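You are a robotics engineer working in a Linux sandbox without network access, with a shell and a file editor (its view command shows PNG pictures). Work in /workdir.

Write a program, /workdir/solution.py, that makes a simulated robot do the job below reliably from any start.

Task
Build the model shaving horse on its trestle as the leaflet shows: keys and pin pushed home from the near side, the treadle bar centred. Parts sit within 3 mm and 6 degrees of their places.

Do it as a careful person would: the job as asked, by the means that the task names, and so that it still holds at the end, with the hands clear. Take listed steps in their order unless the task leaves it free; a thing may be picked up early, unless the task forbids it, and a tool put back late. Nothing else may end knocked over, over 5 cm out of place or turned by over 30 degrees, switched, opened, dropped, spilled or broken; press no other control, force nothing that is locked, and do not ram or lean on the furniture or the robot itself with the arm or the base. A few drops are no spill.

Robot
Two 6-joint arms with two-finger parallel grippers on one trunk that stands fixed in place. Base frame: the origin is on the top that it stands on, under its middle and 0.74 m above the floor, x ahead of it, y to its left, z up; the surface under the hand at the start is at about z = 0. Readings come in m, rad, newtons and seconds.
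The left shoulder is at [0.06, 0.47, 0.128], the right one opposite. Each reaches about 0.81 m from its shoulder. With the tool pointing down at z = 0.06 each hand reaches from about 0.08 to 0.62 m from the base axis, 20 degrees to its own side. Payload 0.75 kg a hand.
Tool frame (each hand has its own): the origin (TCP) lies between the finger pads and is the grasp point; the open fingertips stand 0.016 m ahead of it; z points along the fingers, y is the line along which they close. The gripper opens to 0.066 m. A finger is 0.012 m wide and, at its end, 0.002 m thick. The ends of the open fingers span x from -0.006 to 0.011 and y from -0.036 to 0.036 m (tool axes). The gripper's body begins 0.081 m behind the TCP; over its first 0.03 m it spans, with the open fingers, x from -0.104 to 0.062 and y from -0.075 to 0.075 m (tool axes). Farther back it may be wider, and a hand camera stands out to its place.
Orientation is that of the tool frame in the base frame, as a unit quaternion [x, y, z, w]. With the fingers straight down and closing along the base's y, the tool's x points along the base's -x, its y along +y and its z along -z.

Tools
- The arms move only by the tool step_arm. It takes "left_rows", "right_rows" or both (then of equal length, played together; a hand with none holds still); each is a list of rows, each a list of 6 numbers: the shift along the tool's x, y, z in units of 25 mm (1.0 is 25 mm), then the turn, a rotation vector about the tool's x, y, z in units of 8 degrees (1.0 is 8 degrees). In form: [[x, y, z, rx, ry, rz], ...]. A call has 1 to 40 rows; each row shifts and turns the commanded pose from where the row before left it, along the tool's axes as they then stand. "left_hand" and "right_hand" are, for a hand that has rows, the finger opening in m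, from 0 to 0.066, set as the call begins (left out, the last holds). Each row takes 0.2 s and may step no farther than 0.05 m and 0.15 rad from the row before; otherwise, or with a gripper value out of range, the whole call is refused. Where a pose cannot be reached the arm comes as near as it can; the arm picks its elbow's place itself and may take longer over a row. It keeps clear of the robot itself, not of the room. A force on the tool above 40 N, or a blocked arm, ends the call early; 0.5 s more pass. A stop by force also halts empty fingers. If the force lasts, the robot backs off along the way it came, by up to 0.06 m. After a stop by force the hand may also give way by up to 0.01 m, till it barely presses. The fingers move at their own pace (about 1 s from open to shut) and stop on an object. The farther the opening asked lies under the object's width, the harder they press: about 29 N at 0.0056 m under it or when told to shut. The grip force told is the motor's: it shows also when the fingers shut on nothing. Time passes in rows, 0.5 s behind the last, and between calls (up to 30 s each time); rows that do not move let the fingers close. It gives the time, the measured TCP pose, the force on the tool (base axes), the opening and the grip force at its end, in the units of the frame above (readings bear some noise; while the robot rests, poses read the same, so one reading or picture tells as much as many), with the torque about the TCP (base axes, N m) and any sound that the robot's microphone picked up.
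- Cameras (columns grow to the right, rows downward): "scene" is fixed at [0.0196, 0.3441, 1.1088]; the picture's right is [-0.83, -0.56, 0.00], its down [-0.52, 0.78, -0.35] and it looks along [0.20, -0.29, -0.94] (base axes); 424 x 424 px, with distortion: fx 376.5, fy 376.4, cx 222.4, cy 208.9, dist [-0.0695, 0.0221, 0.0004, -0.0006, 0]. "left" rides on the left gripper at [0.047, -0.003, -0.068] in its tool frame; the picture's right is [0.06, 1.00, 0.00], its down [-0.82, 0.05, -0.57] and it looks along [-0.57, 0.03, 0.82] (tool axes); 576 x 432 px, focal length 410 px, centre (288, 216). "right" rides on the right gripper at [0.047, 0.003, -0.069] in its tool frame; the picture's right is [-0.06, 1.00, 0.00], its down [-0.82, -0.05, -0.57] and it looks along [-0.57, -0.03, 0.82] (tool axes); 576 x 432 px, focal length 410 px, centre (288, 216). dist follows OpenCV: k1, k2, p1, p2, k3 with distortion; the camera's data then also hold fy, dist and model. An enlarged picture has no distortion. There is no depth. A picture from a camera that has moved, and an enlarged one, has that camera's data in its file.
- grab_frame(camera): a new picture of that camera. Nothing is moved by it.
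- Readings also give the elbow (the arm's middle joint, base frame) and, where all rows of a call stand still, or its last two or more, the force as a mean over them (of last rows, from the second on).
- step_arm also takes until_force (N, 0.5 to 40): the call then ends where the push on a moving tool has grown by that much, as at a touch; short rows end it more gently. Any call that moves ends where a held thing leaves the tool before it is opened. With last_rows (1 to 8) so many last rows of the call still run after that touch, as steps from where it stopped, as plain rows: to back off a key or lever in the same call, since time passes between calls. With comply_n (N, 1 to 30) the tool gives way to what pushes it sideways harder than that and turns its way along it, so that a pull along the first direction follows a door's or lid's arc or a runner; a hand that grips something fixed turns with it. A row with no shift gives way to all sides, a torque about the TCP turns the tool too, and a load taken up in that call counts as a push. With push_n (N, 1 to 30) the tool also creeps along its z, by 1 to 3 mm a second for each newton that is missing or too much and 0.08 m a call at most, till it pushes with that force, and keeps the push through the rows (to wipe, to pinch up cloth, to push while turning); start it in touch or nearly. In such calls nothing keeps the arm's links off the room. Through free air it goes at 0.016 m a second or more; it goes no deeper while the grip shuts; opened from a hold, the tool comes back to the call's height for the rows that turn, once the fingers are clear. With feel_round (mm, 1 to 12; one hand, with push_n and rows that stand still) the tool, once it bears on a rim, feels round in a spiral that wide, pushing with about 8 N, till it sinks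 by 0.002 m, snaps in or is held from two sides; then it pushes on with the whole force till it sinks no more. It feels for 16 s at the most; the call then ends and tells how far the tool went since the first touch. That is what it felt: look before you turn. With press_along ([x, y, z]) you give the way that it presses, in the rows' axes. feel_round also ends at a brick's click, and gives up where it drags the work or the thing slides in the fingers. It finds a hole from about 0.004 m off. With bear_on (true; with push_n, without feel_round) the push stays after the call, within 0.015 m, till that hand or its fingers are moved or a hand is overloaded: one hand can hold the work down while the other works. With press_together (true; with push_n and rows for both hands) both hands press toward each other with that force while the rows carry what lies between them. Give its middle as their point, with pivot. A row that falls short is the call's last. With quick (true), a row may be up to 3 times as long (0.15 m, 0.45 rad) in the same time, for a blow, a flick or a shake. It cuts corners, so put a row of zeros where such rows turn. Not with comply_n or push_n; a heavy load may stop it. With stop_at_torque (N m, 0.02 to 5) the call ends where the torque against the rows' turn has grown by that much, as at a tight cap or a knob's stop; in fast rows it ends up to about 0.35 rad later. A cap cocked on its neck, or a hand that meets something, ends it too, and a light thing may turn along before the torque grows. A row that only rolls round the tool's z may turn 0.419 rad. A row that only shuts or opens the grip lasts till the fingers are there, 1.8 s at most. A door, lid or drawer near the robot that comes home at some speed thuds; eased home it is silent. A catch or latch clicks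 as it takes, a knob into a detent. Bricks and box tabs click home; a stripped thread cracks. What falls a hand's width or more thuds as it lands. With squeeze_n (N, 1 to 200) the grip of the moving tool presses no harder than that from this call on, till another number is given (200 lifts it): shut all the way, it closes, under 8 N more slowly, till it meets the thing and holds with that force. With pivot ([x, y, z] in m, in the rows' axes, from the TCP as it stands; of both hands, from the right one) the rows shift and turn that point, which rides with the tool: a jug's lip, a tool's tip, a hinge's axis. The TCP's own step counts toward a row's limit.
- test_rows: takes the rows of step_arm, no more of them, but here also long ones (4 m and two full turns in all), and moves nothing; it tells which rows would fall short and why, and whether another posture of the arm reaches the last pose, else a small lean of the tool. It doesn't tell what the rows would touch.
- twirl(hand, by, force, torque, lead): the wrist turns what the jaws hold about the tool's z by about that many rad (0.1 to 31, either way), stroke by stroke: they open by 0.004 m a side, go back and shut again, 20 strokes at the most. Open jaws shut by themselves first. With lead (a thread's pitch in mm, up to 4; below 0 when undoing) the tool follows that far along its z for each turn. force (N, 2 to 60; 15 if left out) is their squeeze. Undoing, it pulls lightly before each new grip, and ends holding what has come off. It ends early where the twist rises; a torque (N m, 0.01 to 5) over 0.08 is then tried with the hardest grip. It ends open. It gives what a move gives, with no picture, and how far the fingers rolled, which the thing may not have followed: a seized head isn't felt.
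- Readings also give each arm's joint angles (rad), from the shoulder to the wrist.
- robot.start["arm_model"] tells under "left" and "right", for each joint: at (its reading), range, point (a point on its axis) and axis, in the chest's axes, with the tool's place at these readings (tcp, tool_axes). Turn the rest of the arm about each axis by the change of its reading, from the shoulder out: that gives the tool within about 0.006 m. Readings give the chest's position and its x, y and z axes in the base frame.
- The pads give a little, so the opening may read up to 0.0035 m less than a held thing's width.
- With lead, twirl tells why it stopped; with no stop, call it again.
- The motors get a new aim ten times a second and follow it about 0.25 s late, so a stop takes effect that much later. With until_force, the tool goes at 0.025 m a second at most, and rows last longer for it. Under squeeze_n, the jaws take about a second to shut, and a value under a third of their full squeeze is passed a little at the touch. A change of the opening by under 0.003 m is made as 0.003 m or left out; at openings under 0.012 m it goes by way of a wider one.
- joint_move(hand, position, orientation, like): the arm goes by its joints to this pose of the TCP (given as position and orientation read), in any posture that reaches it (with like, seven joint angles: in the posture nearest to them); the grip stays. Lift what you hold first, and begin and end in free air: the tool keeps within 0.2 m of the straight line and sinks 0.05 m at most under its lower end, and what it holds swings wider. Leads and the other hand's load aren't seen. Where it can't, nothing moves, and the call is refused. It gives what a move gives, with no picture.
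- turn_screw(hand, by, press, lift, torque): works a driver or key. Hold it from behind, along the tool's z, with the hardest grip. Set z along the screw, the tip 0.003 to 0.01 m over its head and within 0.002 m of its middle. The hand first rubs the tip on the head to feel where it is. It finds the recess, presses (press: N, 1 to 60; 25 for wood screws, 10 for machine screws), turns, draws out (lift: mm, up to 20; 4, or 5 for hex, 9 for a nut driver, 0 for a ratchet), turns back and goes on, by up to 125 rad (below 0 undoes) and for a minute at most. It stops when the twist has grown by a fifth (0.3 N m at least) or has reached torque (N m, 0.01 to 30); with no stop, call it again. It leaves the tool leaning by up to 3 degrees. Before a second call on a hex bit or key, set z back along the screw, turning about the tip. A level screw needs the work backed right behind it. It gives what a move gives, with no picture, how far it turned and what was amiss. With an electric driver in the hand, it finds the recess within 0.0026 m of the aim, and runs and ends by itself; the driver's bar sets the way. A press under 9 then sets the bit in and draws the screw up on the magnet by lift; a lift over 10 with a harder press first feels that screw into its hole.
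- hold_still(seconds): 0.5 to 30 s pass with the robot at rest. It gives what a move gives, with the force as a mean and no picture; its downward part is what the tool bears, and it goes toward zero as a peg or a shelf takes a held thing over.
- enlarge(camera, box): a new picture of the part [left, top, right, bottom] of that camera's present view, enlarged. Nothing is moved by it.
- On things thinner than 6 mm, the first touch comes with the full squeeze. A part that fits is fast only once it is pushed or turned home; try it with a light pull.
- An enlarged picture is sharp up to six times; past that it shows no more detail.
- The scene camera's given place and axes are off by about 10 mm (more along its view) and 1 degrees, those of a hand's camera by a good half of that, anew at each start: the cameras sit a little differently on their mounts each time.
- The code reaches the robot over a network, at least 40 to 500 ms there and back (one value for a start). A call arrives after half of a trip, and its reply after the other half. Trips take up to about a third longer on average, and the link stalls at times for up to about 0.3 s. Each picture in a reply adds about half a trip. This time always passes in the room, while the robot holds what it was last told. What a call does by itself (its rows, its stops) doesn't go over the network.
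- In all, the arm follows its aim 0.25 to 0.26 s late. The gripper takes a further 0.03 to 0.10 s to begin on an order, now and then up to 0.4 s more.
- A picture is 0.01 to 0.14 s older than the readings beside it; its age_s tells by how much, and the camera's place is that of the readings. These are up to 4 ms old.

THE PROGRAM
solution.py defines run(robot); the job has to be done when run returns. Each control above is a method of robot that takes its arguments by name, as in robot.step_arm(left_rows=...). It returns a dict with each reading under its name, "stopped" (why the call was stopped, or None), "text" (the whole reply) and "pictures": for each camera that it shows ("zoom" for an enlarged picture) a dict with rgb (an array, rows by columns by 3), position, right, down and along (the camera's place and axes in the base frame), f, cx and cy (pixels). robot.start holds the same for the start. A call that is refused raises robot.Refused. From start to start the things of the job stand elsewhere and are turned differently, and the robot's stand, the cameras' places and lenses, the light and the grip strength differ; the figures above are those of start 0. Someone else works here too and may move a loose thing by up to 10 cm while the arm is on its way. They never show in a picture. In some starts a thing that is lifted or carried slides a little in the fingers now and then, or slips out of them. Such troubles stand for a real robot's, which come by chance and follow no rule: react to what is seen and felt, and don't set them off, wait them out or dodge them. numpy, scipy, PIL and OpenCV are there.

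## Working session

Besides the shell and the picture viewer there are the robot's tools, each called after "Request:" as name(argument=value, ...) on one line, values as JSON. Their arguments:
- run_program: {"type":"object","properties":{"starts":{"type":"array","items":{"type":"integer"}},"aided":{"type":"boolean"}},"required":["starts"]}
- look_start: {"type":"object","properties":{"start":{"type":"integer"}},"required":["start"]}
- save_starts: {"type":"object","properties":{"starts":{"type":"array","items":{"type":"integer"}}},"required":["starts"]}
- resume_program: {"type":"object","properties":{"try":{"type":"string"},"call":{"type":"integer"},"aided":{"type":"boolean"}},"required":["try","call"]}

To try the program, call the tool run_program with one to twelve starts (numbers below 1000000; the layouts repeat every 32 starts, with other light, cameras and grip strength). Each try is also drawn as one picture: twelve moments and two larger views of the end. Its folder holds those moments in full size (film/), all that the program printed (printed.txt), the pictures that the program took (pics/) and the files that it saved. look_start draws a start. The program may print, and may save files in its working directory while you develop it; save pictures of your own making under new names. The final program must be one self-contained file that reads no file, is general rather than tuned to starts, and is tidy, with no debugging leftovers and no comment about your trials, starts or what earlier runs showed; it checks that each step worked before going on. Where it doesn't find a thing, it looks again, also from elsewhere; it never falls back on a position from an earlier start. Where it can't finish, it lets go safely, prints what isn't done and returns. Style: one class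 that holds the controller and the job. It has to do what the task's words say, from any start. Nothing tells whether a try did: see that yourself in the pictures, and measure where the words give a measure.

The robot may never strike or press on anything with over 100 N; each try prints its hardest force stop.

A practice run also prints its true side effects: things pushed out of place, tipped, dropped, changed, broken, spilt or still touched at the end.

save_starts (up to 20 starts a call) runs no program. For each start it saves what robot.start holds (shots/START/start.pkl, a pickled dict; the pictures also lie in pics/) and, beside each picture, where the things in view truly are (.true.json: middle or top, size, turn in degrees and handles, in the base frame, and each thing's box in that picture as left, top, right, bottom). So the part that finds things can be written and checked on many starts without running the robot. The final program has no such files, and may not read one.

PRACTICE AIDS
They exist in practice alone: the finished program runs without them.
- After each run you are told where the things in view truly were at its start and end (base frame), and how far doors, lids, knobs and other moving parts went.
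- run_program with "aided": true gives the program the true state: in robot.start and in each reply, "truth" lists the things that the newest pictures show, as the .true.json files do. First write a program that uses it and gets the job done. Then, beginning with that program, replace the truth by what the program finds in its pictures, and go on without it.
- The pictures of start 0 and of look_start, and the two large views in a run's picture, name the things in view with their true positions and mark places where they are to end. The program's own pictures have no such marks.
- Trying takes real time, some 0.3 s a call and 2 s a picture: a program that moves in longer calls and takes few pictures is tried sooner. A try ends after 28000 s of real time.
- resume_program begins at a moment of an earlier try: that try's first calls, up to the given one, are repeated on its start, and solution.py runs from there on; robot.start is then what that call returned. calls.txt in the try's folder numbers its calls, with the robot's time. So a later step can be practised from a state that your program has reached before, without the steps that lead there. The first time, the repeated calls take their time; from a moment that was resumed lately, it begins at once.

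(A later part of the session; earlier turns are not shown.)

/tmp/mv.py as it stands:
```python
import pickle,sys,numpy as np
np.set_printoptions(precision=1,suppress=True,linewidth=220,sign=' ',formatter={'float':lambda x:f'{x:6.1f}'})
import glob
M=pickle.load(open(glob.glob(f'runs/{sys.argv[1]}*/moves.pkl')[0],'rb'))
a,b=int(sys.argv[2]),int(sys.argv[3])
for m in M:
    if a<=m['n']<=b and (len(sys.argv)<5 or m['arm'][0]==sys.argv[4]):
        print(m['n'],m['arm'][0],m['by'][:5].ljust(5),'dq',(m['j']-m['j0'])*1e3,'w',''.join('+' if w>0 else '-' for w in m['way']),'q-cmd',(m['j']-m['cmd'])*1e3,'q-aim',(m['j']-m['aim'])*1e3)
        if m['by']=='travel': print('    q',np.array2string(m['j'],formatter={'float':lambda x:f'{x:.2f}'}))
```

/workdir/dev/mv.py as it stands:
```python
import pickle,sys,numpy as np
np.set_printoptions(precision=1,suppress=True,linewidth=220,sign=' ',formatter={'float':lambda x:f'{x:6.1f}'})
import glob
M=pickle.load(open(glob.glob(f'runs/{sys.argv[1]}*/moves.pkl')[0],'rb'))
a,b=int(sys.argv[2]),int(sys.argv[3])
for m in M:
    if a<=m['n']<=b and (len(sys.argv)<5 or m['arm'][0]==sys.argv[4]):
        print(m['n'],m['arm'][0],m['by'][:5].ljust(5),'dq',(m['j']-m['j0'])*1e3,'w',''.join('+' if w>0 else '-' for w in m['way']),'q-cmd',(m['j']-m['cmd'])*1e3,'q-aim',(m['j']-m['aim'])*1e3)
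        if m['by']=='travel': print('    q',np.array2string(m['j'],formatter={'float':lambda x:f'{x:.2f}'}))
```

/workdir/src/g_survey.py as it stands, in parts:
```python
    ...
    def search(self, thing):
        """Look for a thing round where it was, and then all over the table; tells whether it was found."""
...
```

Request:
run_program(starts=[96,97,98,101], aided=true)

```text
start 96: the program ran to its end; ended at 1260 s after 659 calls; force stops 0; side effects: none; picture: runs/033_start96/film.png
truly, at the start (base frame, m): model trestle middle [0.34, 0.033, 0.064], turned -94.0 degrees; cherry riser middle [0.429, 0.502, 0.045], turned 5.0 degrees; cherry riser middle [0.548, 0.142, 0.045], turned 131.0 degrees; slotted bridge middle [0.318, 0.433, 0.01], turned -103.0 degrees; maple lever middle [0.513, 0.342, 0.105], turned -88.0 degrees; walnut horse head middle [0.377, -0.287, 0.011], turned -72.0 degrees; brass pivot pin middle [0.195, -0.229, 0.016], turned -81.0 degrees; walnut treadle bar middle [0.204, -0.27, 0.016], turned -81.0 degrees; tapered walnut key middle [0.211, -0.312, 0.017], turned -81.0 degrees; tapered walnut key middle [0.217, -0.353, 0.017], turned -81.0 degrees; tapered walnut key middle [0.464, -0.316, 0.005], turned 96.0 degrees; cherry seat board middle [0.342, -0.429, 0.007], turned -8.0 degrees; green leather seat pad middle [0.086, 0.279, 0.008], turned 148.0 degrees; pin rest middle [0.211, -0.312, 0.007], turned -81.0 degrees; slotted block middle [0.51, 0.402, 0.012], turned -88.0 degrees; leaflet middle [0.641, -0.135, 0.133], turned -92.0 degrees
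truly, at the end (base frame, m): model trestle middle [0.34, 0.033, 0.064], turned -94.0 degrees; cherry riser middle [0.351, 0.187, 0.136], turned -94.0 degrees; cherry riser middle [0.347, 0.127, 0.136], turned -94.0 degrees; slotted bridge middle [0.345, 0.102, 0.146], turned -94.0 degrees; maple lever middle [0.513, 0.342, 0.105], turned -88.0 degrees; walnut horse head middle [0.377, -0.287, 0.011], turned -72.0 degrees; brass pivot pin middle [0.195, -0.229, 0.016], turned -81.0 degrees; walnut treadle bar middle [0.204, -0.27, 0.016], turned -81.0 degrees; tapered walnut key middle [0.211, -0.312, 0.017], turned -81.0 degrees; tapered walnut key middle [0.217, -0.353, 0.017], turned -81.0 degrees; tapered walnut key middle [0.464, -0.357, 0.005], turned -175.0 degrees; cherry seat board middle [0.342, -0.429, 0.007], turned -8.0 degrees; green leather seat pad middle [0.086, 0.279, 0.008], turned 148.0 degrees; pin rest middle [0.211, -0.312, 0.007], turned -81.0 degrees; slotted block middle [0.51, 0.402, 0.012], turned -88.0 degrees; tan card box left front ear middle [0.243, -0.666, 0.002], turned to -0.0 degrees (shut 90.0, open 0.0)
truly, parts that move: tan card box left front ear turns from 90 (shut) to 0 (open) degrees: -0 at the start, -0 to -0 on the way, -0 at the end; tan card box inner wall turns from 90 (shut) to 0 (open) degrees: -0 at the start, -0 to -0 on the way, -0 at the end
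Not in place: key, key, lever, pin, treadle bar, head, key, seat, pad.

start 97: the program ran to its end; ended at 1138 s after 591 calls; force stops 6, the hardest at 50 N; side effects: none; picture: runs/033_start97/film.png
truly, at the start (base frame, m): model trestle middle [0.353, 0.033, 0.064], turned -94.0 degrees; cherry riser middle [0.583, 0.315, 0.045], turned 92.0 degrees; cherry riser middle [0.625, 0.397, 0.045], turned 83.0 degrees; slotted bridge middle [0.283, 0.464, 0.01], turned -90.0 degrees; maple lever middle [0.391, 0.346, 0.105], turned -84.0 degrees; walnut horse head middle [0.459, -0.24, 0.011], turned -1.0 degrees; brass pivot pin middle [0.338, -0.221, 0.016], turned -92.0 degrees; walnut treadle bar middle [0.34, -0.263, 0.016], turned -92.0 degrees; tapered walnut key middle [0.227, -0.292, 0.005], turned 68.0 degrees; tapered walnut key middle [0.441, -0.473, 0.005], turned 116.0 degrees; tapered walnut key middle [0.149, -0.342, 0.005], turned 118.0 degrees; cherry seat board middle [0.452, -0.393, 0.007], turned -177.0 degrees; green leather seat pad middle [0.095, 0.291, 0.008], turned -31.0 degrees; slotted block middle [0.384, 0.406, 0.012], turned -84.0 degrees; pin rest middle [0.338, -0.305, 0.007], turned -92.0 degrees; leaflet middle [0.634, -0.104, 0.133], turned -86.0 degrees
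truly, at the end (base frame, m): model trestle middle [0.353, 0.033, 0.064], turned -94.0 degrees; cherry riser middle [0.364, 0.187, 0.136], turned -94.0 degrees; cherry riser middle [0.36, 0.127, 0.136], turned -94.0 degrees; slotted bridge middle [0.357, 0.102, 0.147], turned -94.0 degrees; maple lever middle [0.391, 0.346, 0.105], turned -84.0 degrees; walnut horse head middle [0.459, -0.24, 0.011], turned -1.0 degrees; brass pivot pin middle [0.338, -0.221, 0.016], turned -92.0 degrees; walnut treadle bar middle [0.34, -0.263, 0.016], turned -92.0 degrees; tapered walnut key middle [0.227, -0.292, 0.005], turned 68.0 degrees; tapered walnut key middle [0.379, -0.423, 0.005], turned 161.0 degrees; tapered walnut key middle [0.149, -0.342, 0.005], turned 118.0 degrees; cherry seat board middle [0.452, -0.393, 0.007], turned -177.0 degrees; green leather seat pad middle [0.095, 0.291, 0.008], turned -31.0 degrees; slotted block middle [0.384, 0.406, 0.012], turned -84.0 degrees; pin rest middle [0.338, -0.305, 0.007], turned -92.0 degrees; leaflet middle [0.634, -0.104, 0.133], turned -86.0 degrees
truly, parts that move: tan card box inner wall turns from 90 (shut) to 0 (open) degrees: -0 at the start, -0 to -0 on the way, -0 at the end; tan card box left front ear turns from 90 (shut) to 0 (open) degrees: -0 at the start, -0 to -0 on the way, -0 at the end; tan card box wall top turns from 90 (shut) to 0 (open) degrees: -0 at the start, -0 to -0 on the way, -0 at the end

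start 98: the program ran to its end; ended at 2029 s after 940 calls; force stops 2, the hardest at 40 N; side effects: none; picture: runs/033_start98/film.png
truly, at the start (base frame, m): model trestle middle [0.367, 0.035, 0.064], turned -90.0 degrees; cherry riser middle [0.551, 0.147, 0.045], turned -36.0 degrees; cherry riser middle [0.403, 0.314, 0.045], turned 166.0 degrees; slotted bridge middle [0.285, 0.381, 0.01], turned -62.0 degrees; maple lever middle [0.482, 0.32, 0.105], turned -81.0 degrees; walnut horse head middle [0.46, -0.232, 0.011], turned -105.0 degrees; brass pivot pin middle [0.344, -0.215, 0.016], turned -89.0 degrees; walnut treadle bar middle [0.347, -0.257, 0.016], turned -89.0 degrees; tapered walnut key middle [0.156, -0.291, 0.005], turned -89.0 degrees; tapered walnut key middle [0.438, -0.419, 0.005], turned -27.0 degrees; tapered walnut key middle [0.267, -0.422, 0.005], turned 145.0 degrees; cherry seat board middle [0.44, -0.337, 0.007], turned 100.0 degrees; green leather seat pad middle [0.182, 0.106, 0.008], turned -140.0 degrees; pin rest middle [0.348, -0.299, 0.007], turned -89.0 degrees; leaflet middle [0.635, -0.128, 0.133], turned -90.0 degrees; slotted block middle [0.473, 0.379, 0.012], turned -81.0 degrees
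truly, at the end (base frame, m): model trestle middle [0.366, 0.04, 0.064], turned -90.0 degrees; cherry riser middle [0.365, 0.195, 0.136], turned -90.0 degrees; cherry riser middle [0.365, 0.135, 0.136], turned -90.0 degrees; slotted bridge middle [0.365, 0.109, 0.146], turned -90.0 degrees; maple lever middle [0.482, 0.32, 0.105], turned -81.0 degrees; walnut horse head middle [0.46, -0.232, 0.011], turned -105.0 degrees; brass pivot pin middle [0.344, -0.215, 0.016], turned -89.0 degrees; walnut treadle bar middle [0.347, -0.257, 0.016], turned -89.0 degrees; tapered walnut key middle [0.156, -0.291, 0.005], turned -89.0 degrees; tapered walnut key middle [0.433, -0.426, 0.005], turned -159.0 degrees; tapered walnut key middle [0.265, -0.42, 0.005], turned 144.0 degrees; cherry seat board middle [0.44, -0.337, 0.007], turned 100.0 degrees; green leather seat pad middle [0.182, 0.106, 0.008], turned -140.0 degrees; pin rest middle [0.348, -0.299, 0.007], turned -89.0 degrees; slotted block middle [0.473, 0.379, 0.012], turned -81.0 degrees; paint carton middle [0.319, -0.655, 0.01], turned -86.0 degrees
truly, parts that move: tan card box left front ear turns from 90 (shut) to 0 (open) degrees: -0 at the start, -0 to -0 on the way, -0 at the end
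Not in place: key, key, lever, pin, treadle bar, head, key, seat, pad.

start 101: the program ran to its end; ended at 1655 s after 877 calls; force stops 2, the hardest at 48 N; side effects: none; picture: runs/033_start101/film.png
truly, at the start (base frame, m): model trestle middle [0.317, -0.015, 0.064], turned -90.0 degrees; cherry riser middle [0.549, 0.055, 0.045], turned -26.0 degrees; cherry riser middle [0.497, 0.246, 0.045], turned 174.0 degrees; slotted bridge middle [0.287, 0.33, 0.01], turned -90.0 degrees; maple lever middle [0.362, 0.304, 0.105], turned -93.0 degrees; walnut horse head middle [0.164, -0.207, 0.011], turned 74.0 degrees; brass pivot pin middle [0.279, -0.271, 0.016], turned -90.0 degrees; walnut treadle bar middle [0.282, -0.313, 0.016], turned -90.0 degrees; tapered walnut key middle [0.126, -0.301, 0.005], turned 113.0 degrees; tapered walnut key middle [0.409, -0.307, 0.005], turned 78.0 degrees; tapered walnut key middle [0.207, -0.421, 0.005], turned 177.0 degrees; cherry seat board middle [0.419, -0.441, 0.007], turned 23.0 degrees; green leather seat pad middle [0.069, 0.192, 0.008], turned -84.0 degrees; pin rest middle [0.282, -0.355, 0.007], turned -90.0 degrees; leaflet middle [0.585, -0.201, 0.133], turned -90.0 degrees; slotted block middle [0.365, 0.364, 0.012], turned -93.0 degrees
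truly, at the end (base frame, m): model trestle middle [0.317, -0.012, 0.064], turned -90.0 degrees; cherry riser middle [0.317, 0.083, 0.136], turned -90.0 degrees; cherry riser middle [0.317, 0.142, 0.136], turned -90.0 degrees; slotted bridge middle [0.317, 0.057, 0.146], turned -90.0 degrees; maple lever middle [0.392, 0.3, 0.105], turned -78.0 degrees; walnut horse head middle [0.164, -0.207, 0.011], turned 74.0 degrees; brass pivot pin middle [0.279, -0.271, 0.016], turned -90.0 degrees; walnut treadle bar middle [0.282, -0.313, 0.016], turned -90.0 degrees; tapered walnut key middle [0.126, -0.301, 0.005], turned 113.0 degrees; tapered walnut key middle [0.377, -0.249, 0.005], turned 61.0 degrees; tapered walnut key middle [0.488, -0.482, 0.005], turned 4.0 degrees; cherry seat board middle [0.419, -0.441, 0.007], turned 23.0 degrees; green leather seat pad middle [0.069, 0.192, 0.008], turned -84.0 degrees; slotted block middle [0.379, 0.359, 0.012], turned -78.0 degrees; pin rest middle [0.282, -0.355, 0.007], turned -90.0 degrees; leaflet middle [0.585, -0.201, 0.133], turned -90.0 degrees
truly, parts that move: tan card box inner wall turns from 90 (shut) to 0 (open) degrees: -0 at the start, -0 to -0 on the way, -0 at the end
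Not in place: key, key, lever, pin, treadle bar, head, key, seat, pad.
```

```bash
cd /workdir; for s in 96 97 98 101; do echo "== $s"; grep "=== checkpoint" runs/033_start$s/log.txt | awk '{printf "%s %s %s; ", $5,$6,$2}'; echo; grep -E "STOP|TEXT|REFUSED|Trace" runs/033_start$s/log.txt | cut -c1-150 | head -8; done
```

```text
== 96
83 riser 212s]; 142 riser 266s]; 212 bridge 334s]; 286 key 411s]; 324 key 445s]; 360 key 475s]; 389 key 500s]; 418 key 526s]; 445 key 550s]; 476 key 574s]; 509 key 602s]; 536 key 628s]; 570 key 663s]; 597 key 688s]; 625 key 717s]; 
== 97
82 riser 188s]; 139 riser 241s]; 213 bridge 305s]; 269 key 359s]; 311 key 396s]; 349 key 434s]; 388 key 466s]; 413 key 485s]; 445 key 511s]; 472 key 530s]; 499 key 550s]; 529 key 580s]; 562 key 609s]; 591 key 633s]; 
[374 456s]   STOP stopped in row 2 (right hand): the force on the tool passed its limit at 41 N (the readings are from after the stop); the commanded 
[400 476s]   STOP stopped in row 3 (right hand): the force on the tool passed its limit at 50 N (the readings are from after the stop); the commanded 
[432 502s]   STOP stopped in row 3 (right hand): the force on the tool passed its limit at 43 N (the readings are from after the stop); the commanded 
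[459 521s]   STOP stopped in row 5 (right hand): the force on the tool passed its limit at 46 N (the readings are from after the stop); the commanded 
[486 541s]   STOP stopped in row 4 (right hand): the force on the tool passed its limit at 42 N (the readings are from after the stop); the commanded 
[578 625s]   STOP stopped in row 4 (right hand): the force on the tool passed its limit at 43 N (the readings are from after the stop); the commanded 
== 98
83 riser 202s]; 136 riser 254s]; 197 bridge 320s]; 538 key 783s]; 572 key 810s]; 605 key 840s]; 641 key 870s]; 679 key 904s]; 715 key 940s]; 744 key 971s]; 777 key 1005s]; 804 key 1035s]; 839 key 1068s]; 868 key 1099s]; 902 key 1127s]; 
[558 801s]   STOP stopped in row 1 (right hand): the force on the tool passed its limit at 40 N (the readings are from after the stop); the commanded 
[888 1116s]   STOP stopped in row 2 (right hand): the force on the tool passed its limit at 40 N (the readings are from after the stop); the commanded
== 101
83 riser 199s]; 168 riser 273s]; 268 bridge 358s]; 501 key 609s]; 530 key 634s]; 562 key 666s]; 593 key 695s]; 622 key 721s]; 655 key 752s]; 688 key 783s]; 715 key 808s]; 749 key 831s]; 777 key 859s]; 810 key 890s]; 843 key 921s]; 
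[517 625s]   STOP stopped in row 4 (right hand): the force on the tool passed its limit at 48 N (the readings are from after the stop); the commanded 
[734 822s]   STOP stopped in row 1 (right hand): the force on the tool passed its limit at 47 N (the readings are from after the stop); the commanded 
```

```bash
cd /workdir; ./lg 033_start97 269 390 | grep -v -E "build|fit_grip|fit_load| A #|inspect|release" | cut -c1-110 | awk 'NR<=50'; ./lg 033_start96 286 400 | grep -E "plan|put_down|pick" | cut -c1-110
```

```text
269 === checkpoint 269 key
269 plan key:loose@[45.1 -47.2 0.5] R cost 9.9 at [0. -23.4 10.4] z [-0. -0. -1.] w 8 relay 
269 plan key:loose@[15.7 -34. 0.5] R cost 10.1 at [0. -24.7 10.1] z [-0.2 -0.1 -1.] w 8 relay 
274 locate #40 sh 0.86 col 0.80 m 111 d [0.2 -0.5 0.][0.1 0. 0.2] arm [-0.2 0.5 -1.3][-0.3 0.1 0.] 
274 locate #41 sh 0.90 col 0.71 m 95 d [0.7 -0.2 0.][2.7 -0.8 1.] arm [-0.7 0.2 -0.2][-0.2 0.3 -0.1] 
277 plan key:loose@[45.1 -47.3 0.5] R cost 9.9 at [0. -23.4 10.4] z [-0. -0. -1.] w 8 relay 
277 > pick R key:loose@[45.1 -47.3 0.5]
280 locate #42 sh 0.88 col 0.95 m 52 d [0.8 0.4 -0.1][0. -0. -0.1] arm [-0.8 -0.4 2.7][-0.1 0.2 0.] 
282 approach R left [0.1 -1.1 -1.7][-0. 0.1 -0.1] 
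284 approach R left [0.5 -0.9 0.4][0.2 0.2 -0.1] 
285 glide R by [-0.3 -1.3 -19.6] left [0.1 -1.6 0.3][-0.1 -0.2 -0.2] 
286 locate #43 sh 0.86 col 0.97 m 88 d [0.4 0.2 -0.][-0. -0.1 -0.1] arm [-0.4 -0.2 0.4][0.1 0.2 0.] 
288 approach R left [-1. -1.9 -4.8][0.2 0.3 0.] 
290 approach R left [-2.1 -2.4 -4.7][-0.2 0.8 -0.4] 
292 approach R left [-2.2 -2.4 -4.9][-0.2 0.7 -0.3] 
294 approach R left [-2.3 -2.4 -4.8][-0.1 0.4 -0.1] 
296 squeeze gap 7.0 
297 glide R by [0. 0. 40.] left [2.4 1.9 2.2][0.2 -0.7 0.] 
298 < pick (16s)
298 > put_down R
303 approach R left [1.2 0.3 3.4][-0.2 -0.4 0.5] 
305 approach R left [0.6 -0.9 -0.1][-0.1 -0. 0.2] 
306 glide R by [0.6 -0.9 -14.1] left [-1.6 0.1 -5.7][-0. 0.3 0.4] 
310 glide R by [-2.4 -0.2 39.9] left [0.1 -0.1 -0.1][-0.1 -0.3 -0.1] 
310 < put_down (11s)
311 === checkpoint 311 key
311 plan key:loose@[45.8 -48.1 0.5] R cost 9.9 at [0. -23.4 10.4] z [-0. -0. -1.] w 8 relay 
311 plan key:loose@[15.7 -34. 0.5] R cost 10.1 at [0. -24.7 10.1] z [-0.2 -0.1 -1.] w 8 relay 
314 locate #46 sh 0.88 col 0.77 m 115 d [0.3 -0.5 0.][0.1 -0. 0.2] arm [-0.3 0.5 -1.6][-0.3 0.3 0.] 
314 locate #47 sh 0.90 col 0.71 m 96 d [0.8 -0.2 0.][1.6 -1.2 0.7] arm [-0.8 0.2 -0.8][-0.1 0.4 -0.1] 
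317 plan key:loose@[45.9 -48.1 0.5] R cost 9.9 at [0. -23.4 10.4] z [-0. -0. -1.] w 8 relay 
317 > pick R key:loose@[45.9 -48.1 0.5]
320 locate #48 sh 0.88 col 0.95 m 51 d [0.9 0.5 -0.1][0. 0. -0.2] arm [-0.9 -0.5 2.8][-0.1 0.2 0.] 
322 approach R left [0.3 0.3 -0.1][0. 0.1 -0.1] 
323 glide R by [-0.4 -0. -20.] left [0.4 0.2 -1.5][0. 0.1 -0.1] 
324 locate #49 sh 0.88 col 0.97 m 76 d [0.2 -0. 0.][0. -0.1 -0.3] arm [-0.2 0. -0.6][-0.1 0.2 0.] 
326 approach R left [0.5 -1.1 -4.4][0.1 0.1 0.2] 
328 approach R left [0.3 -0.7 -4.2][0.1 0.1 0.2] 
330 approach R left [-3. -0.2 -4.1][0.1 0.7 -0.3] 
332 approach R left [-2.8 -0.5 -3.8][0.2 0.6 -0.5] 
334 squeeze gap 7.0 
335 glide R by [0. 0. 40.] left [1. -1.3 0.6][-0.2 -0.3 0.1] 
336 < pick (15s)
336 > put_down R
341 approach R left [-0.1 2.7 0.2][-0.1 -0. -0.2] 
343 approach R left [-1. -0. -0.7][0.1 0.2 0.1] 
344 glide R by [-1. -0. -14.7] left [-0.5 -0.8 -4.6][-0.3 0.5 0.1] 
348 glide R by [-2.7 -0.5 39.9] left [0.9 -0. -1.9][-0.1 0. -0.3] 
348 < put_down (13s)
349 === checkpoint 349 key
286 plan key:loose@[46.5 -31.7 0.5] R cost 10.0 at [0. -23.4 10.4] z [0.1 0. -1.] w 8 relay 
286 plan key:loose@[6.2 -37.2 0.4] NONE 
286 plan key:loose@[11.6 -39.1 0.4] NONE 
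294 plan key:loose@[46.5 -31.7 0.5] R cost 10.1 at [0. -22. 10.5] z [-0. 0. -1.] w 8 relay 
294 > pick R key:loose@[46.5 -31.7 0.5]
313 < pick (14s)
313 > put_down R
323 < put_down (8s)
324 plan key:loose@[45.6 -33.6 0.5] R cost 9.9 at [0. -23.4 10.4] z [0. 0. -1.] w 8 relay 
324 plan key:loose@[6.2 -37.2 0.4] NONE 
324 plan key:loose@[11.6 -39.1 0.4] NONE 
330 plan key:loose@[45.6 -33.5 0.5] R cost 10.0 at [0. -22. 10.5] z [-0.1 0. -1.] w 8 relay 
330 > pick R key:loose@[45.6 -33.5 0.5]
349 < pick (15s)
349 > put_down R
359 < put_down (8s)
360 plan key:loose@[47.2 -45.2 0.5] R cost 9.9 at [0. -23.4 10.4] z [0. -0. -1.] w 8 relay 
360 plan key:loose@[6.2 -37.2 0.4] NONE 
360 plan key:loose@[11.6 -39.1 0.4] NONE 
363 plan key:loose@[47.2 -45.1 0.5] R cost 10.2 at [-0.1 -13.5 15.7] z [0.2 -0.1 -1.] w 8 relay 
363 > pick R key:loose@[47.2 -45.1 0.5]
378 < pick (11s)
378 > put_down R
388 < put_down (10s)
389 plan key:loose@[46.3 -38.2 0.5] R cost 9.9 at [0. -23.4 10.4] z [-0. 0. -1.] w 8 relay 
389 plan key:loose@[6.2 -37.2 0.4] NONE 
389 plan key:loose@[11.6 -39.1 0.4] NONE 
392 plan key:loose@[46.2 -38.1 0.5] R cost 9.9 at [0. -23.4 10.4] z [-0. 0. -1.] w 8 relay 
392 > pick R key:loose@[46.2 -38.1 0.5]
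```

```bash
cd /workdir; ./ov 033_start97 2 42 43 44 49; python3 dev/mv.py 033_start97 280 298 r | cut -c1-170; sed -n '284,298p' runs/033_start97/calls.txt | cut -c1-200
```

```text
281 r appro dq [  -1.4   17.5   13.1  -16.7  -38.0   16.0] w -++--+ q-cmd [   1.9    8.5   -2.7   -1.4    3.7   -0.5] q-aim [  -0.4    1.9   -0.5   -6.8    0.8    2.1]
282 r appro dq [   8.9    2.3    7.2   14.9  -12.5   -9.0] w ++++-- q-cmd [  -3.3    3.7   -2.8   -1.2    6.1    0.4] q-aim [   2.5   -3.8   -0.3    0.2    2.7    1.1]
283 r appro dq [ -13.1    0.1   -5.6   -3.1    8.5    0.0] w ----++ q-cmd [  -2.3   40.7   14.5    4.4   -6.0   -8.4] q-aim [  -4.6    4.3    1.1    5.1   -3.1   -6.9]
284 r appro dq [  14.8    1.4   10.9   -1.6  -16.8    4.0] w ++++-- q-cmd [  -0.3    2.8    2.4   -5.8   -0.8    4.9] q-aim [   4.2   -2.3    5.0   -4.5   -5.5    5.1]
285 r glide dq [  -1.4   36.7   17.2    6.8  -47.7   -7.0] w -+++-- q-cmd [   2.9    5.0   -0.2   -3.4    2.8    3.1] q-aim [   4.2    1.1   -1.8    1.2    3.1   -1.0]
287 r appro dq [   6.4   -0.5    1.6  -17.3   -3.1   19.0] w +-+--+ q-cmd [  -0.2   41.0    1.2   -0.9    6.3   -3.4] q-aim [   1.4    1.5   -0.3   -4.5    6.6    4.4]
288 r appro dq [  -1.3   -1.3    2.0    8.3  -11.3   -4.0] w -+++-- q-cmd [   4.8   -4.4   -3.9   -8.8   14.9   12.5] q-aim [   6.0   -8.4   -5.3   -4.2    9.3    8.4]
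289 r appro dq [   2.6   -1.5   -1.9   -1.2    5.9    4.0] w +---++ q-cmd [   1.7   38.9   13.7    2.9   -3.3   -0.1] q-aim [   2.6   -1.3   -0.2    2.6    1.1    4.4]
290 r appro dq [  -4.4   -1.0    6.4    8.3  -18.0  -16.0] w -+++-- q-cmd [   8.4  -14.5   -4.1   -4.6   11.2    8.1] q-aim [   4.2  -11.0   -0.8    2.9   -2.8   -3.6]
291 r appro dq [   3.7    6.2  -11.1   -7.1   16.1    9.0] w ++--++ q-cmd [   2.3   -9.6    8.9    5.4   -4.6   -3.9] q-aim [   2.0    3.8   -5.0    3.8   -0.7   -2.6]
292 r appro dq [  -4.4   -4.8    8.1    8.8  -12.0   -9.0] w -+++-- q-cmd [  10.7  -20.7   -7.6   -1.4   13.9    5.9] q-aim [   3.6   -9.6   -3.8    4.6    1.3   -3.6]
293 r appro dq [   3.8    4.3   -7.1   -7.1   10.2    7.0] w ++--++ q-cmd [   2.7  -16.4    5.8    9.6   -6.8   -7.2] q-aim [   1.4    3.3   -3.9    5.5   -2.5   -4.6]
294 r appro dq [  -3.2   -0.9    1.9    5.3   -3.1   -2.0] w -+++-- q-cmd [  13.4  -24.1  -15.3    0.4   21.6    8.7] q-aim [   4.2   -6.2   -9.1    2.9    8.4    1.4]
295 r squee dq [  -5.1   -2.3    3.8   -3.0  -11.0   -3.0] w -+++-- q-cmd [   8.4  -26.4  -11.4   -2.6   10.6    5.7] q-aim [  -3.8   -2.9    2.9   -1.6  -10.2   -2.3]
296 r squee dq [  -4.1   -0.4   -0.1    2.9   -1.9   -7.0] w -+++-- q-cmd [   4.3  -26.7  -11.6    0.3    8.6   -1.3] q-aim [  -7.9   -3.2    2.8    1.4  -12.1   -9.3]
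297 r glide dq [  -4.0  -63.0  -42.3   -3.4  116.8   -2.0] w ---++- q-cmd [   5.4   39.6   13.6   -3.2   -4.8    3.3] q-aim [  -6.8   -0.1    6.4   -2.1    0.7   -4.7]
284 560.9 s step_arm
285 562.6 s step_arm
286 562.8 s grab_frame
287 564.2 s step_arm
288 566.1 s step_arm
289 567.5 s step_arm
290 569.4 s step_arm
291 570.7 s step_arm
292 572.6 s step_arm
293 573.9 s step_arm
294 575.8 s step_arm
295 583.1 s step_arm
296 584.4 s step_arm
297 586.7 s step_arm
298 586.9 s grab_frame
```

View /tmp/m.png

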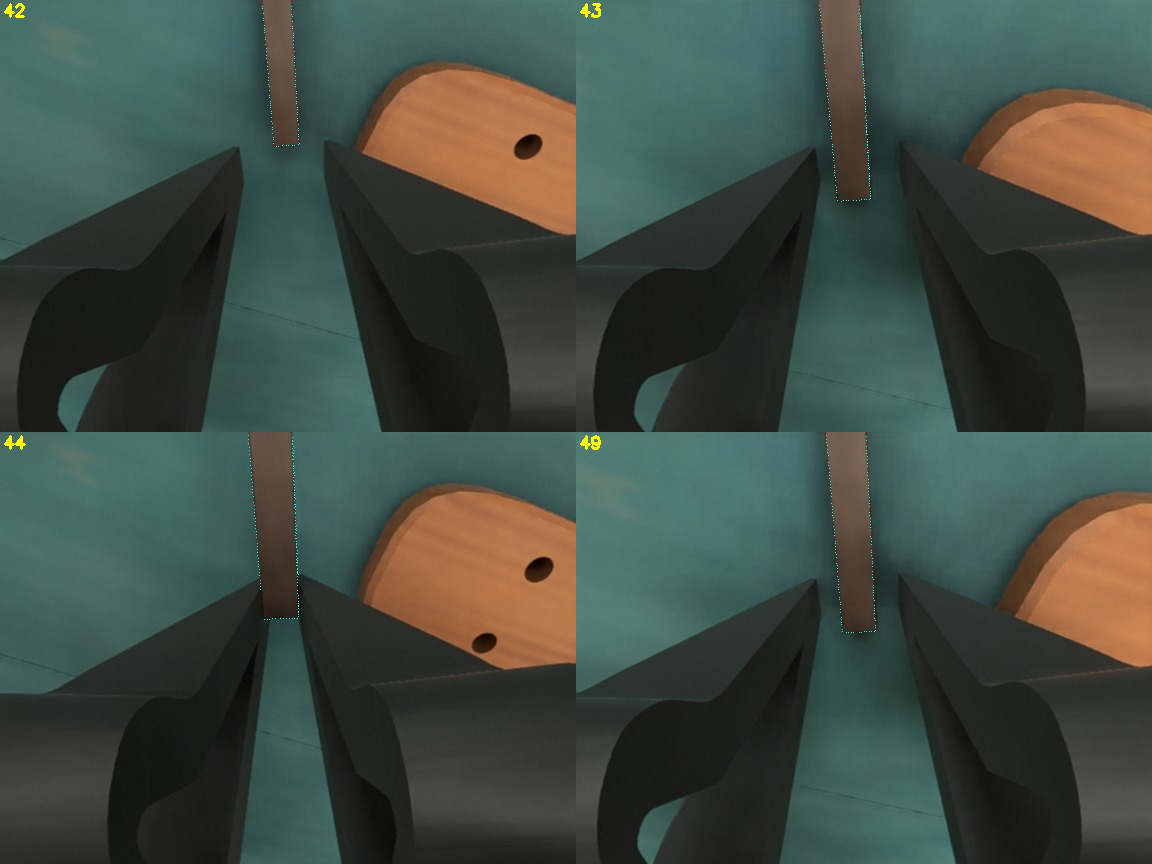

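```bash
cd /workdir; python3 - <<'E'
import re,glob
for f in sorted(glob.glob('runs/03[23]_*/log.txt')):
    L=open(f).read().split('\n'); out=[]
    for i,l in enumerate(L):
        if '> pick' in l and 'loose' in l:
            plan=L[i-1]; m=re.search(r'plan (\w+).*? ([LR]) cost .* at \[(.*?)\] z \[(.*?)\]',plan)
            if not m: continue
            fz=[];last=None;n=0
            for k in L[i+1:]:
                if 'locate' in k: fz.append(float(re.search(r'arm \[(.*?)\]',k).group(1).split()[2])); n=0
                if 'approach' in k: last=float(re.search(r'left \[(.*?)\]',k).group(1).split()[2]); n+=1
                if 'squeeze' in k or '< pick' in k: break
            out.append(f"{m[1][:3]}{m[2]} h{m[3].split()[2]} tz{m[4].split()[2]} fix{sum(fz):.1f} left{last}x{n}")
    print(f[5:-8],'; '.join(out[:9]))
E
```

```text
032_start101 
032_start96 
032_start97 
032_start98 
033_start101 
033_start96 
033_start97 
033_start98 
```

```bash
cd /workdir; cat > dev/picks.py <<'E'
import re,glob,sys
for f in sorted(glob.glob(f'runs/{sys.argv[1]}_*/log.txt')):
    L=open(f).read().split('\n'); out=[]
    for i,l in enumerate(L):
        if '> pick' in l and 'loose' in l:
            plan=L[i-1]; m=re.search(r'plan +(\w+).*? ([LR]) cost .* at \[(.*?)\] z \[(.*?)\]',plan)
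            if not m: continue
            fz=[];last=None;n=0
            for k in L[i+1:]:
                if 'locate' in k: fz.append(float(re.search(r'arm \[(.*?)\]',k).group(1).split()[2])); n=0
                if 'approach' in k: last=float(re.search(r'left \[(.*?)\]',k).group(1).split()[2]); n+=1
                if 'squeeze' in k or '< pick' in k: break
            out.append(f"{m[1][:3]}{m[2]} h{m[3].split()[2]} f{sum(fz):.1f} l{last}x{n}")
    print(f[5:-8],'; '.join(out[:9]))
E
python3 dev/picks.py '03[23]'
```

```text
032_start101 risL h78. f-0.4 l-0.4x2; risL h78. f-0.5 l1.2x4; briL h17. f0.7 l-0.3x1; briL h20.1 f-2.5 l0.3x4
032_start96 risL h78. f-2.4 l0.4x1; risL h78. f-1.0 l0.1x1; briL h17. f-0.7 l-0.0x1; briL h17. f1.2 l0.6x1; keyR h12.6 f-0.1 l-1.0x1; keyL h11.3 f0.0 l0.3x3; keyR h12.9 f-1.1 l0.2x1; keyL h12.9 f1.0 l-1.0x1; levL h172. f-1.2 l-0.6x2
032_start97 risL h78. f0.1 l0.3x1; risL h78. f-0.4 l0.8x1; briL h17. f-0.8 lNonex0; briL h16.9 f1.4 l-0.4x1
032_start98 risL h78. f-0.7 l-1.2x4
033_start101 risL h78. f-0.8 l-0.1x2; risL h78. f-0.6 l-0.4x4; briL h17. f0.7 l0.5x2; keyR h10.4 f2.8 l-5.0x2; keyR h15.7 f-2.4 l-0.3x3; keyR h10.5 f-0.4 l0.3x2; keyR h10.4 f0.9 l-0.9x2; keyR h10.4 f1.7 l-1.9x4; keyR h10.4 f1.1 l-0.6x4
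033_start96 risL h78. f-2.1 l-0.8x1; risL h78. f-0.7 l-0.3x3; briL h17. f-0.9 l-0.5x1; keyR h10.5 f1.7 l-2.4x4; keyR h10.5 f1.2 l-1.6x4; keyR h15.7 f-1.7 l0.9x1; keyR h10.4 f0.6 l-1.0x2; keyR h10.4 f-1.4 l0.3x1; keyR h10.4 f-1.1 l-0.5x2
033_start97 risL h78. f-0.3 l-0.7x2; risL h78. f-0.7 l-0.3x3; briL h17. f0.2 l-1.1x1; keyR h10.4 f3.1 l-4.8x4; keyR h10.4 f2.2 l-3.8x4; keyR h10.4 f4.7 l-5.4x4; keyR h10.1 f4.7 l-7.3x1; keyR h10.4 f5.3 l-6.9x3; keyR h12.6 f4.3 l-4.8x2
033_start98 risL h78. f-0.3 l1.0x4; risL h78. f-2.5 l-0.3x2; briL h17. f0.6 l-0.4x1; keyR h12.9 f-1.8 l-0.5x2; keyR h10.4 f-0.4 l-2.9x4; keyR h10.4 f1.6 l-3.8x4; keyR h10.4 f2.4 l-4.7x4; keyR h10.4 f2.0 l-3.0x4; keyR h10.4 f-2.1 l-0.7x2
```

```bash
cd /workdir; ./lg 033_start101 268 501 | grep -v -E "build|approach|fit_grip|fit_load| A #|locate|inspect|release|fit_camera [LR]" | cut -c1-100 | awk 'NR<=48'; echo; ./lg 033_start98 197 540 | grep -v -E "build|approach|fit_grip|fit_load| A #|locate|inspect|release|fit_camera [LR]" | cut -c1-100 | awk 'NR<=50'
```

```text
268 === checkpoint 268 bridge
273 plan bridge:loose@[28.3 33.2 0.2] L cost 1.0 at [-45. 0. 17.] z [0. 0. -1.] w 44 side 1 end 0 
273 > pick L bridge:loose@[28.3 33.2 0.2]
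279 glide L by [0.7 -0.1 -19.2] left [-0.8 0.5 -1.4][0. -0.1 -0.4] 
286 squeeze gap 43.4 
287 glide L by [0. 0. 40.] left [0.6 0.3 -0.1][0.1 -0.1 0.2] 
288 < pick (12s)
292 look_on spread 0.39 eyes [8. -29.9 1.6] [-15.2 -26.3 6.4] 
295 > insert L
297 depth 60.6 off [-1.6 0.3 0.] ang [0.4 0.2 0.5] 
309 depth 45.7 off [-0.4 -1.4 0.] ang [-0.9 0.1 -0.2] 
317 depth 46.5 off [2.5 -0.1 0.] ang [-0.2 0.1 0.1] 
323 depth 47.0 off [1.9 0.9 0.] ang [-0.2 -0.2 -0.1] 
333 depth 47.6 off [0.7 0.7 0.] ang [0.2 0. -0.2] 
343 depth 49.2 off [0.2 -1. 0.] ang [-0. -0.3 0.] 
351 depth 46.7 off [1.4 -0.4 0.] ang [-0.1 -0. -0.] 
361 depth 47.6 off [1.5 0.6 0.] ang [-0.1 0.2 0.] 
371 depth 48.5 off [-0.2 -0.7 0.] ang [-0. -0.2 0.1] 
372 glide L by [0. 0. -11.3] left [0.1 1.6 -6.1][0.5 0.4 0.] 
374 depth 43.7 off [-1.4 -1.4 0.] ang [0.8 0.3 -0.2] 
375 wiggle L r 2.3 left [0.9 0.3 -7.][0.7 0.5 -0.] 
377 depth 43.7 off [-0.1 -0.9 0.] ang [0.5 0.5 -0.2] 
391 depth 47.9 off [-8.3 -2.5 0.] ang [-1.9 0. 0.3] 
398 depth 49.0 off [1.8 -0.3 0.] ang [3.4 -0.2 0.7] 
408 depth 48.9 off [0.6 0.2 0.] ang [-0.4 0.2 -1.] 
421 depth 47.3 off [2.2 -3.4 0.] ang [0.5 0.3 0.7] 
428 depth 47.4 off [-6.5 1.8 0.] ang [-1.6 -0.2 -0.4] 
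439 depth 47.8 off [2.4 -1.3 0.] ang [2.3 0.3 0.3] 
452 depth 46.1 off [-0.2 -0.1 0.] ang [-2. 0.4 -0.4] 
453 glide L by [0. 0. -8.9] left [-0.4 1.5 -3.8][0.7 0.3 0.4] 
455 depth 42.7 off [5.5 -4.6 0.] ang [-0.4 -0.3 -0.9] 
456 wiggle L r 3.0 left [1.2 2.3 0.1][0.3 -0.2 0.2] 
458 depth 35.7 off [3.7 -2.2 0.] ang [0. -0.2 -0.3] 
459 glide L by [2.2 3.6 -5.3] left [2.6 2.2 -3.8][0.8 0.1 0.3] 
461 depth 34.3 off [4.1 -2.9 0.] ang [0.1 -0.6 -0.2] 
462 glide L by [2.9 3.9 3.9] left [3. 2.4 -0.5][0.4 -0.3 0.4] 
467 depth 38.1 off [-2.4 -1.2 0.] ang [-2.1 -0.4 -0.9] 
468 glide L by [0.7 -2.5 -14.2] left [1.2 0.5 -9.5][1.1 0.5 0.1] 
470 depth 35.3 off [4.5 1.5 0.] ang [3. -0.8 0.6] 
471 wiggle L r 3.7 left [1.4 3.4 -0.8][0.6 -0.2 0.2] 
473 depth 28.6 off [7.2 1.5 0.] ang [1.3 -0.5 -0.2] 
474 glide L by [-1.1 7. -5.3] left [1. 4.3 -5.4][1.4 0.2 0.4] 
476 depth 28.6 off [3.6 -1.1 0.] ang [-1.5 -1.1 0.1] 
477 glide L by [0.6 3.3 3.8] left [1.4 1.7 3.][0. -0.7 0.] 
482 depth 29.6 off [-1.1 -0.2 0.] ang [-3.9 -1.2 -0.5] 
483 glide L by [-0.9 -1.4 -15.2] left [0.1 -0. -11.][1.5 0.4 -0.2] 
485 depth 25.4 off [-8.1 3.2 0.] ang [1.3 -1. 0.8] 
486 wiggle L r 4.3 left [0.1 -1. 1.2][0.1 0.1 0.] 

197 === checkpoint 197 bridge
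202 plan bridge:loose@[28.5 38.5 0.3] L cost 1.0 at [-45. 0. 17.] z [0. 0. -1.] w 44 side 1 end 0 
202 > pick L bridge:loose@[28.5 38.5 0.3]
208 glide L by [0.1 0.9 -20.3] left [-0.3 -0. 0.4][0. -0.1 0.1] 
213 squeeze gap 43.3 
214 glide L by [0. 0. 40.] left [0.3 -0.5 0.2][-0.1 -0. -0.] 
215 < pick (10s)
219 look_on spread 0.40 eyes [16.2 -16.2 1.2] [-15.2 -26.3 6.4] (7s)
222 > insert L
224 depth 62.8 off [5. 2. 0.] ang [0.5 -0.4 -0.3] 
236 depth 46.1 off [3.7 3.5 0.] ang [-0.7 0.5 1.7] 
246 depth 45.8 off [1.9 -0.1 0.] ang [0.1 0.1 -0.3] 
256 depth 46.3 off [-1.2 -1. 0.] ang [0.3 0.2 0.] 
260 depth 47.8 off [0.5 0.4 0.] ang [-0. 0.1 0.] 
261 glide L by [0. 0. -10.6] left [-0.2 0.8 -6.][0.5 0.5 0.1] 
263 depth 43.4 off [1.9 0.9 0.] ang [0.2 0.3 -0.1] 
264 wiggle L r 2.3 left [0.1 0.7 -6.8][1. 0.6 0.2] 
266 depth 44.0 off [0.8 0.4 0.] ang [0.5 0.4 -0.] 
277 depth 47.4 off [-4.3 -4. 0.] ang [0.1 0.1 -2.2] 
291 depth 49.5 off [-5. -4.7 0.] ang [1.5 0.2 0.7] 
302 depth 47.8 off [-4.3 -0.6 0.] ang [0.1 0.2 0.9] 
310 depth 48.9 off [3.5 -0.7 0.] ang [1.6 0.3 0.1] 
321 depth 46.4 off [8.3 5.8 0.] ang [-1.4 -0.2 -0.4] 
335 depth 48.3 off [-4.4 -6.7 0.] ang [1.7 -0.2 -2.8] 
343 depth 47.4 off [-5.4 -1.5 0.] ang [-1. -0.5 -0.] 
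352 depth 48.4 off [-3.1 -1.3 0.] ang [2. 0.7 2.7] 
361 depth 47.0 off [-3.1 -0.7 0.] ang [-1. 0.2 1.1] 
370 depth 48.0 off [2.6 -1.7 0.] ang [1.2 0.3 -1.] 
378 depth 47.5 off [-3.4 -0.9 0.] ang [-2.1 -0.2 -0.1] 
387 depth 47.4 off [2.4 -1.1 0.] ang [1.8 0.1 0.1] 
396 depth 47.2 off [-4.2 -0.5 0.] ang [-0.6 0. 0.5] 
404 depth 49.0 off [2.5 -1.9 0.] ang [0.9 0.5 -0.1] 
412 depth 46.6 off [7.5 6.1 0.] ang [-1.8 -0.5 0.6] 
420 depth 49.4 off [-1.1 -4.5 0.] ang [-1.8 -0.4 -2.6] 
436 depth 48.1 off [-5. -0.8 0.] ang [1.7 -0.1 1.3] 
444 depth 49.8 off [-3.6 -5.3 0.] ang [2.8 0.2 0.5] 
459 depth 46.3 off [6.1 4.9 0.] ang [-1.2 -0. -0.4] 
466 depth 48.5 off [-9.2 -7. 0.] ang [1.4 0. 0.2] 
474 depth 46.3 off [9.4 5.2 0.] ang [-1.1 -0.1 -0.6] 
482 depth 49.5 off [-9.5 -8. 0.] ang [1.4 0.4 -0.4] 
492 depth 49.5 off [-5.8 -2. 0.] ang [-1.5 -0.1 1.] 
501 fit_camera False R #106 sh 0.24 [0. 0. 0.][0. 0. 0.] 
501 depth 47.2 off [0.9 -0.6 0.] ang [-0.2 0.4 0.3] 
502 glide L by [0. 0. -10.] left [-1. 0.8 3.1][-0.3 -0.2 0.2] 
504 depth 33.9 off [8.8 -1.5 0.] ang [-1.3 1.4 0.7] 
505 glide L by [0.7 9.2 -5.] left [1.2 1.8 -3.9][0.8 -0. -0.3] 
507 depth 31.7 off [6.8 1.3 0.] ang [-0. -1. -1.2] 
508 glide L by [-1.3 6.5 -5.4] left [-0.6 3.9 -5.5][1.3 0.8 0.1] 
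510 depth 31.5 off [4.4 0.4 0.] ang [0.7 -1.2 -0.5] 
511 wiggle L r 3.0 left [2.6 3.8 -1.5][0.8 0.2 0.2] 
```

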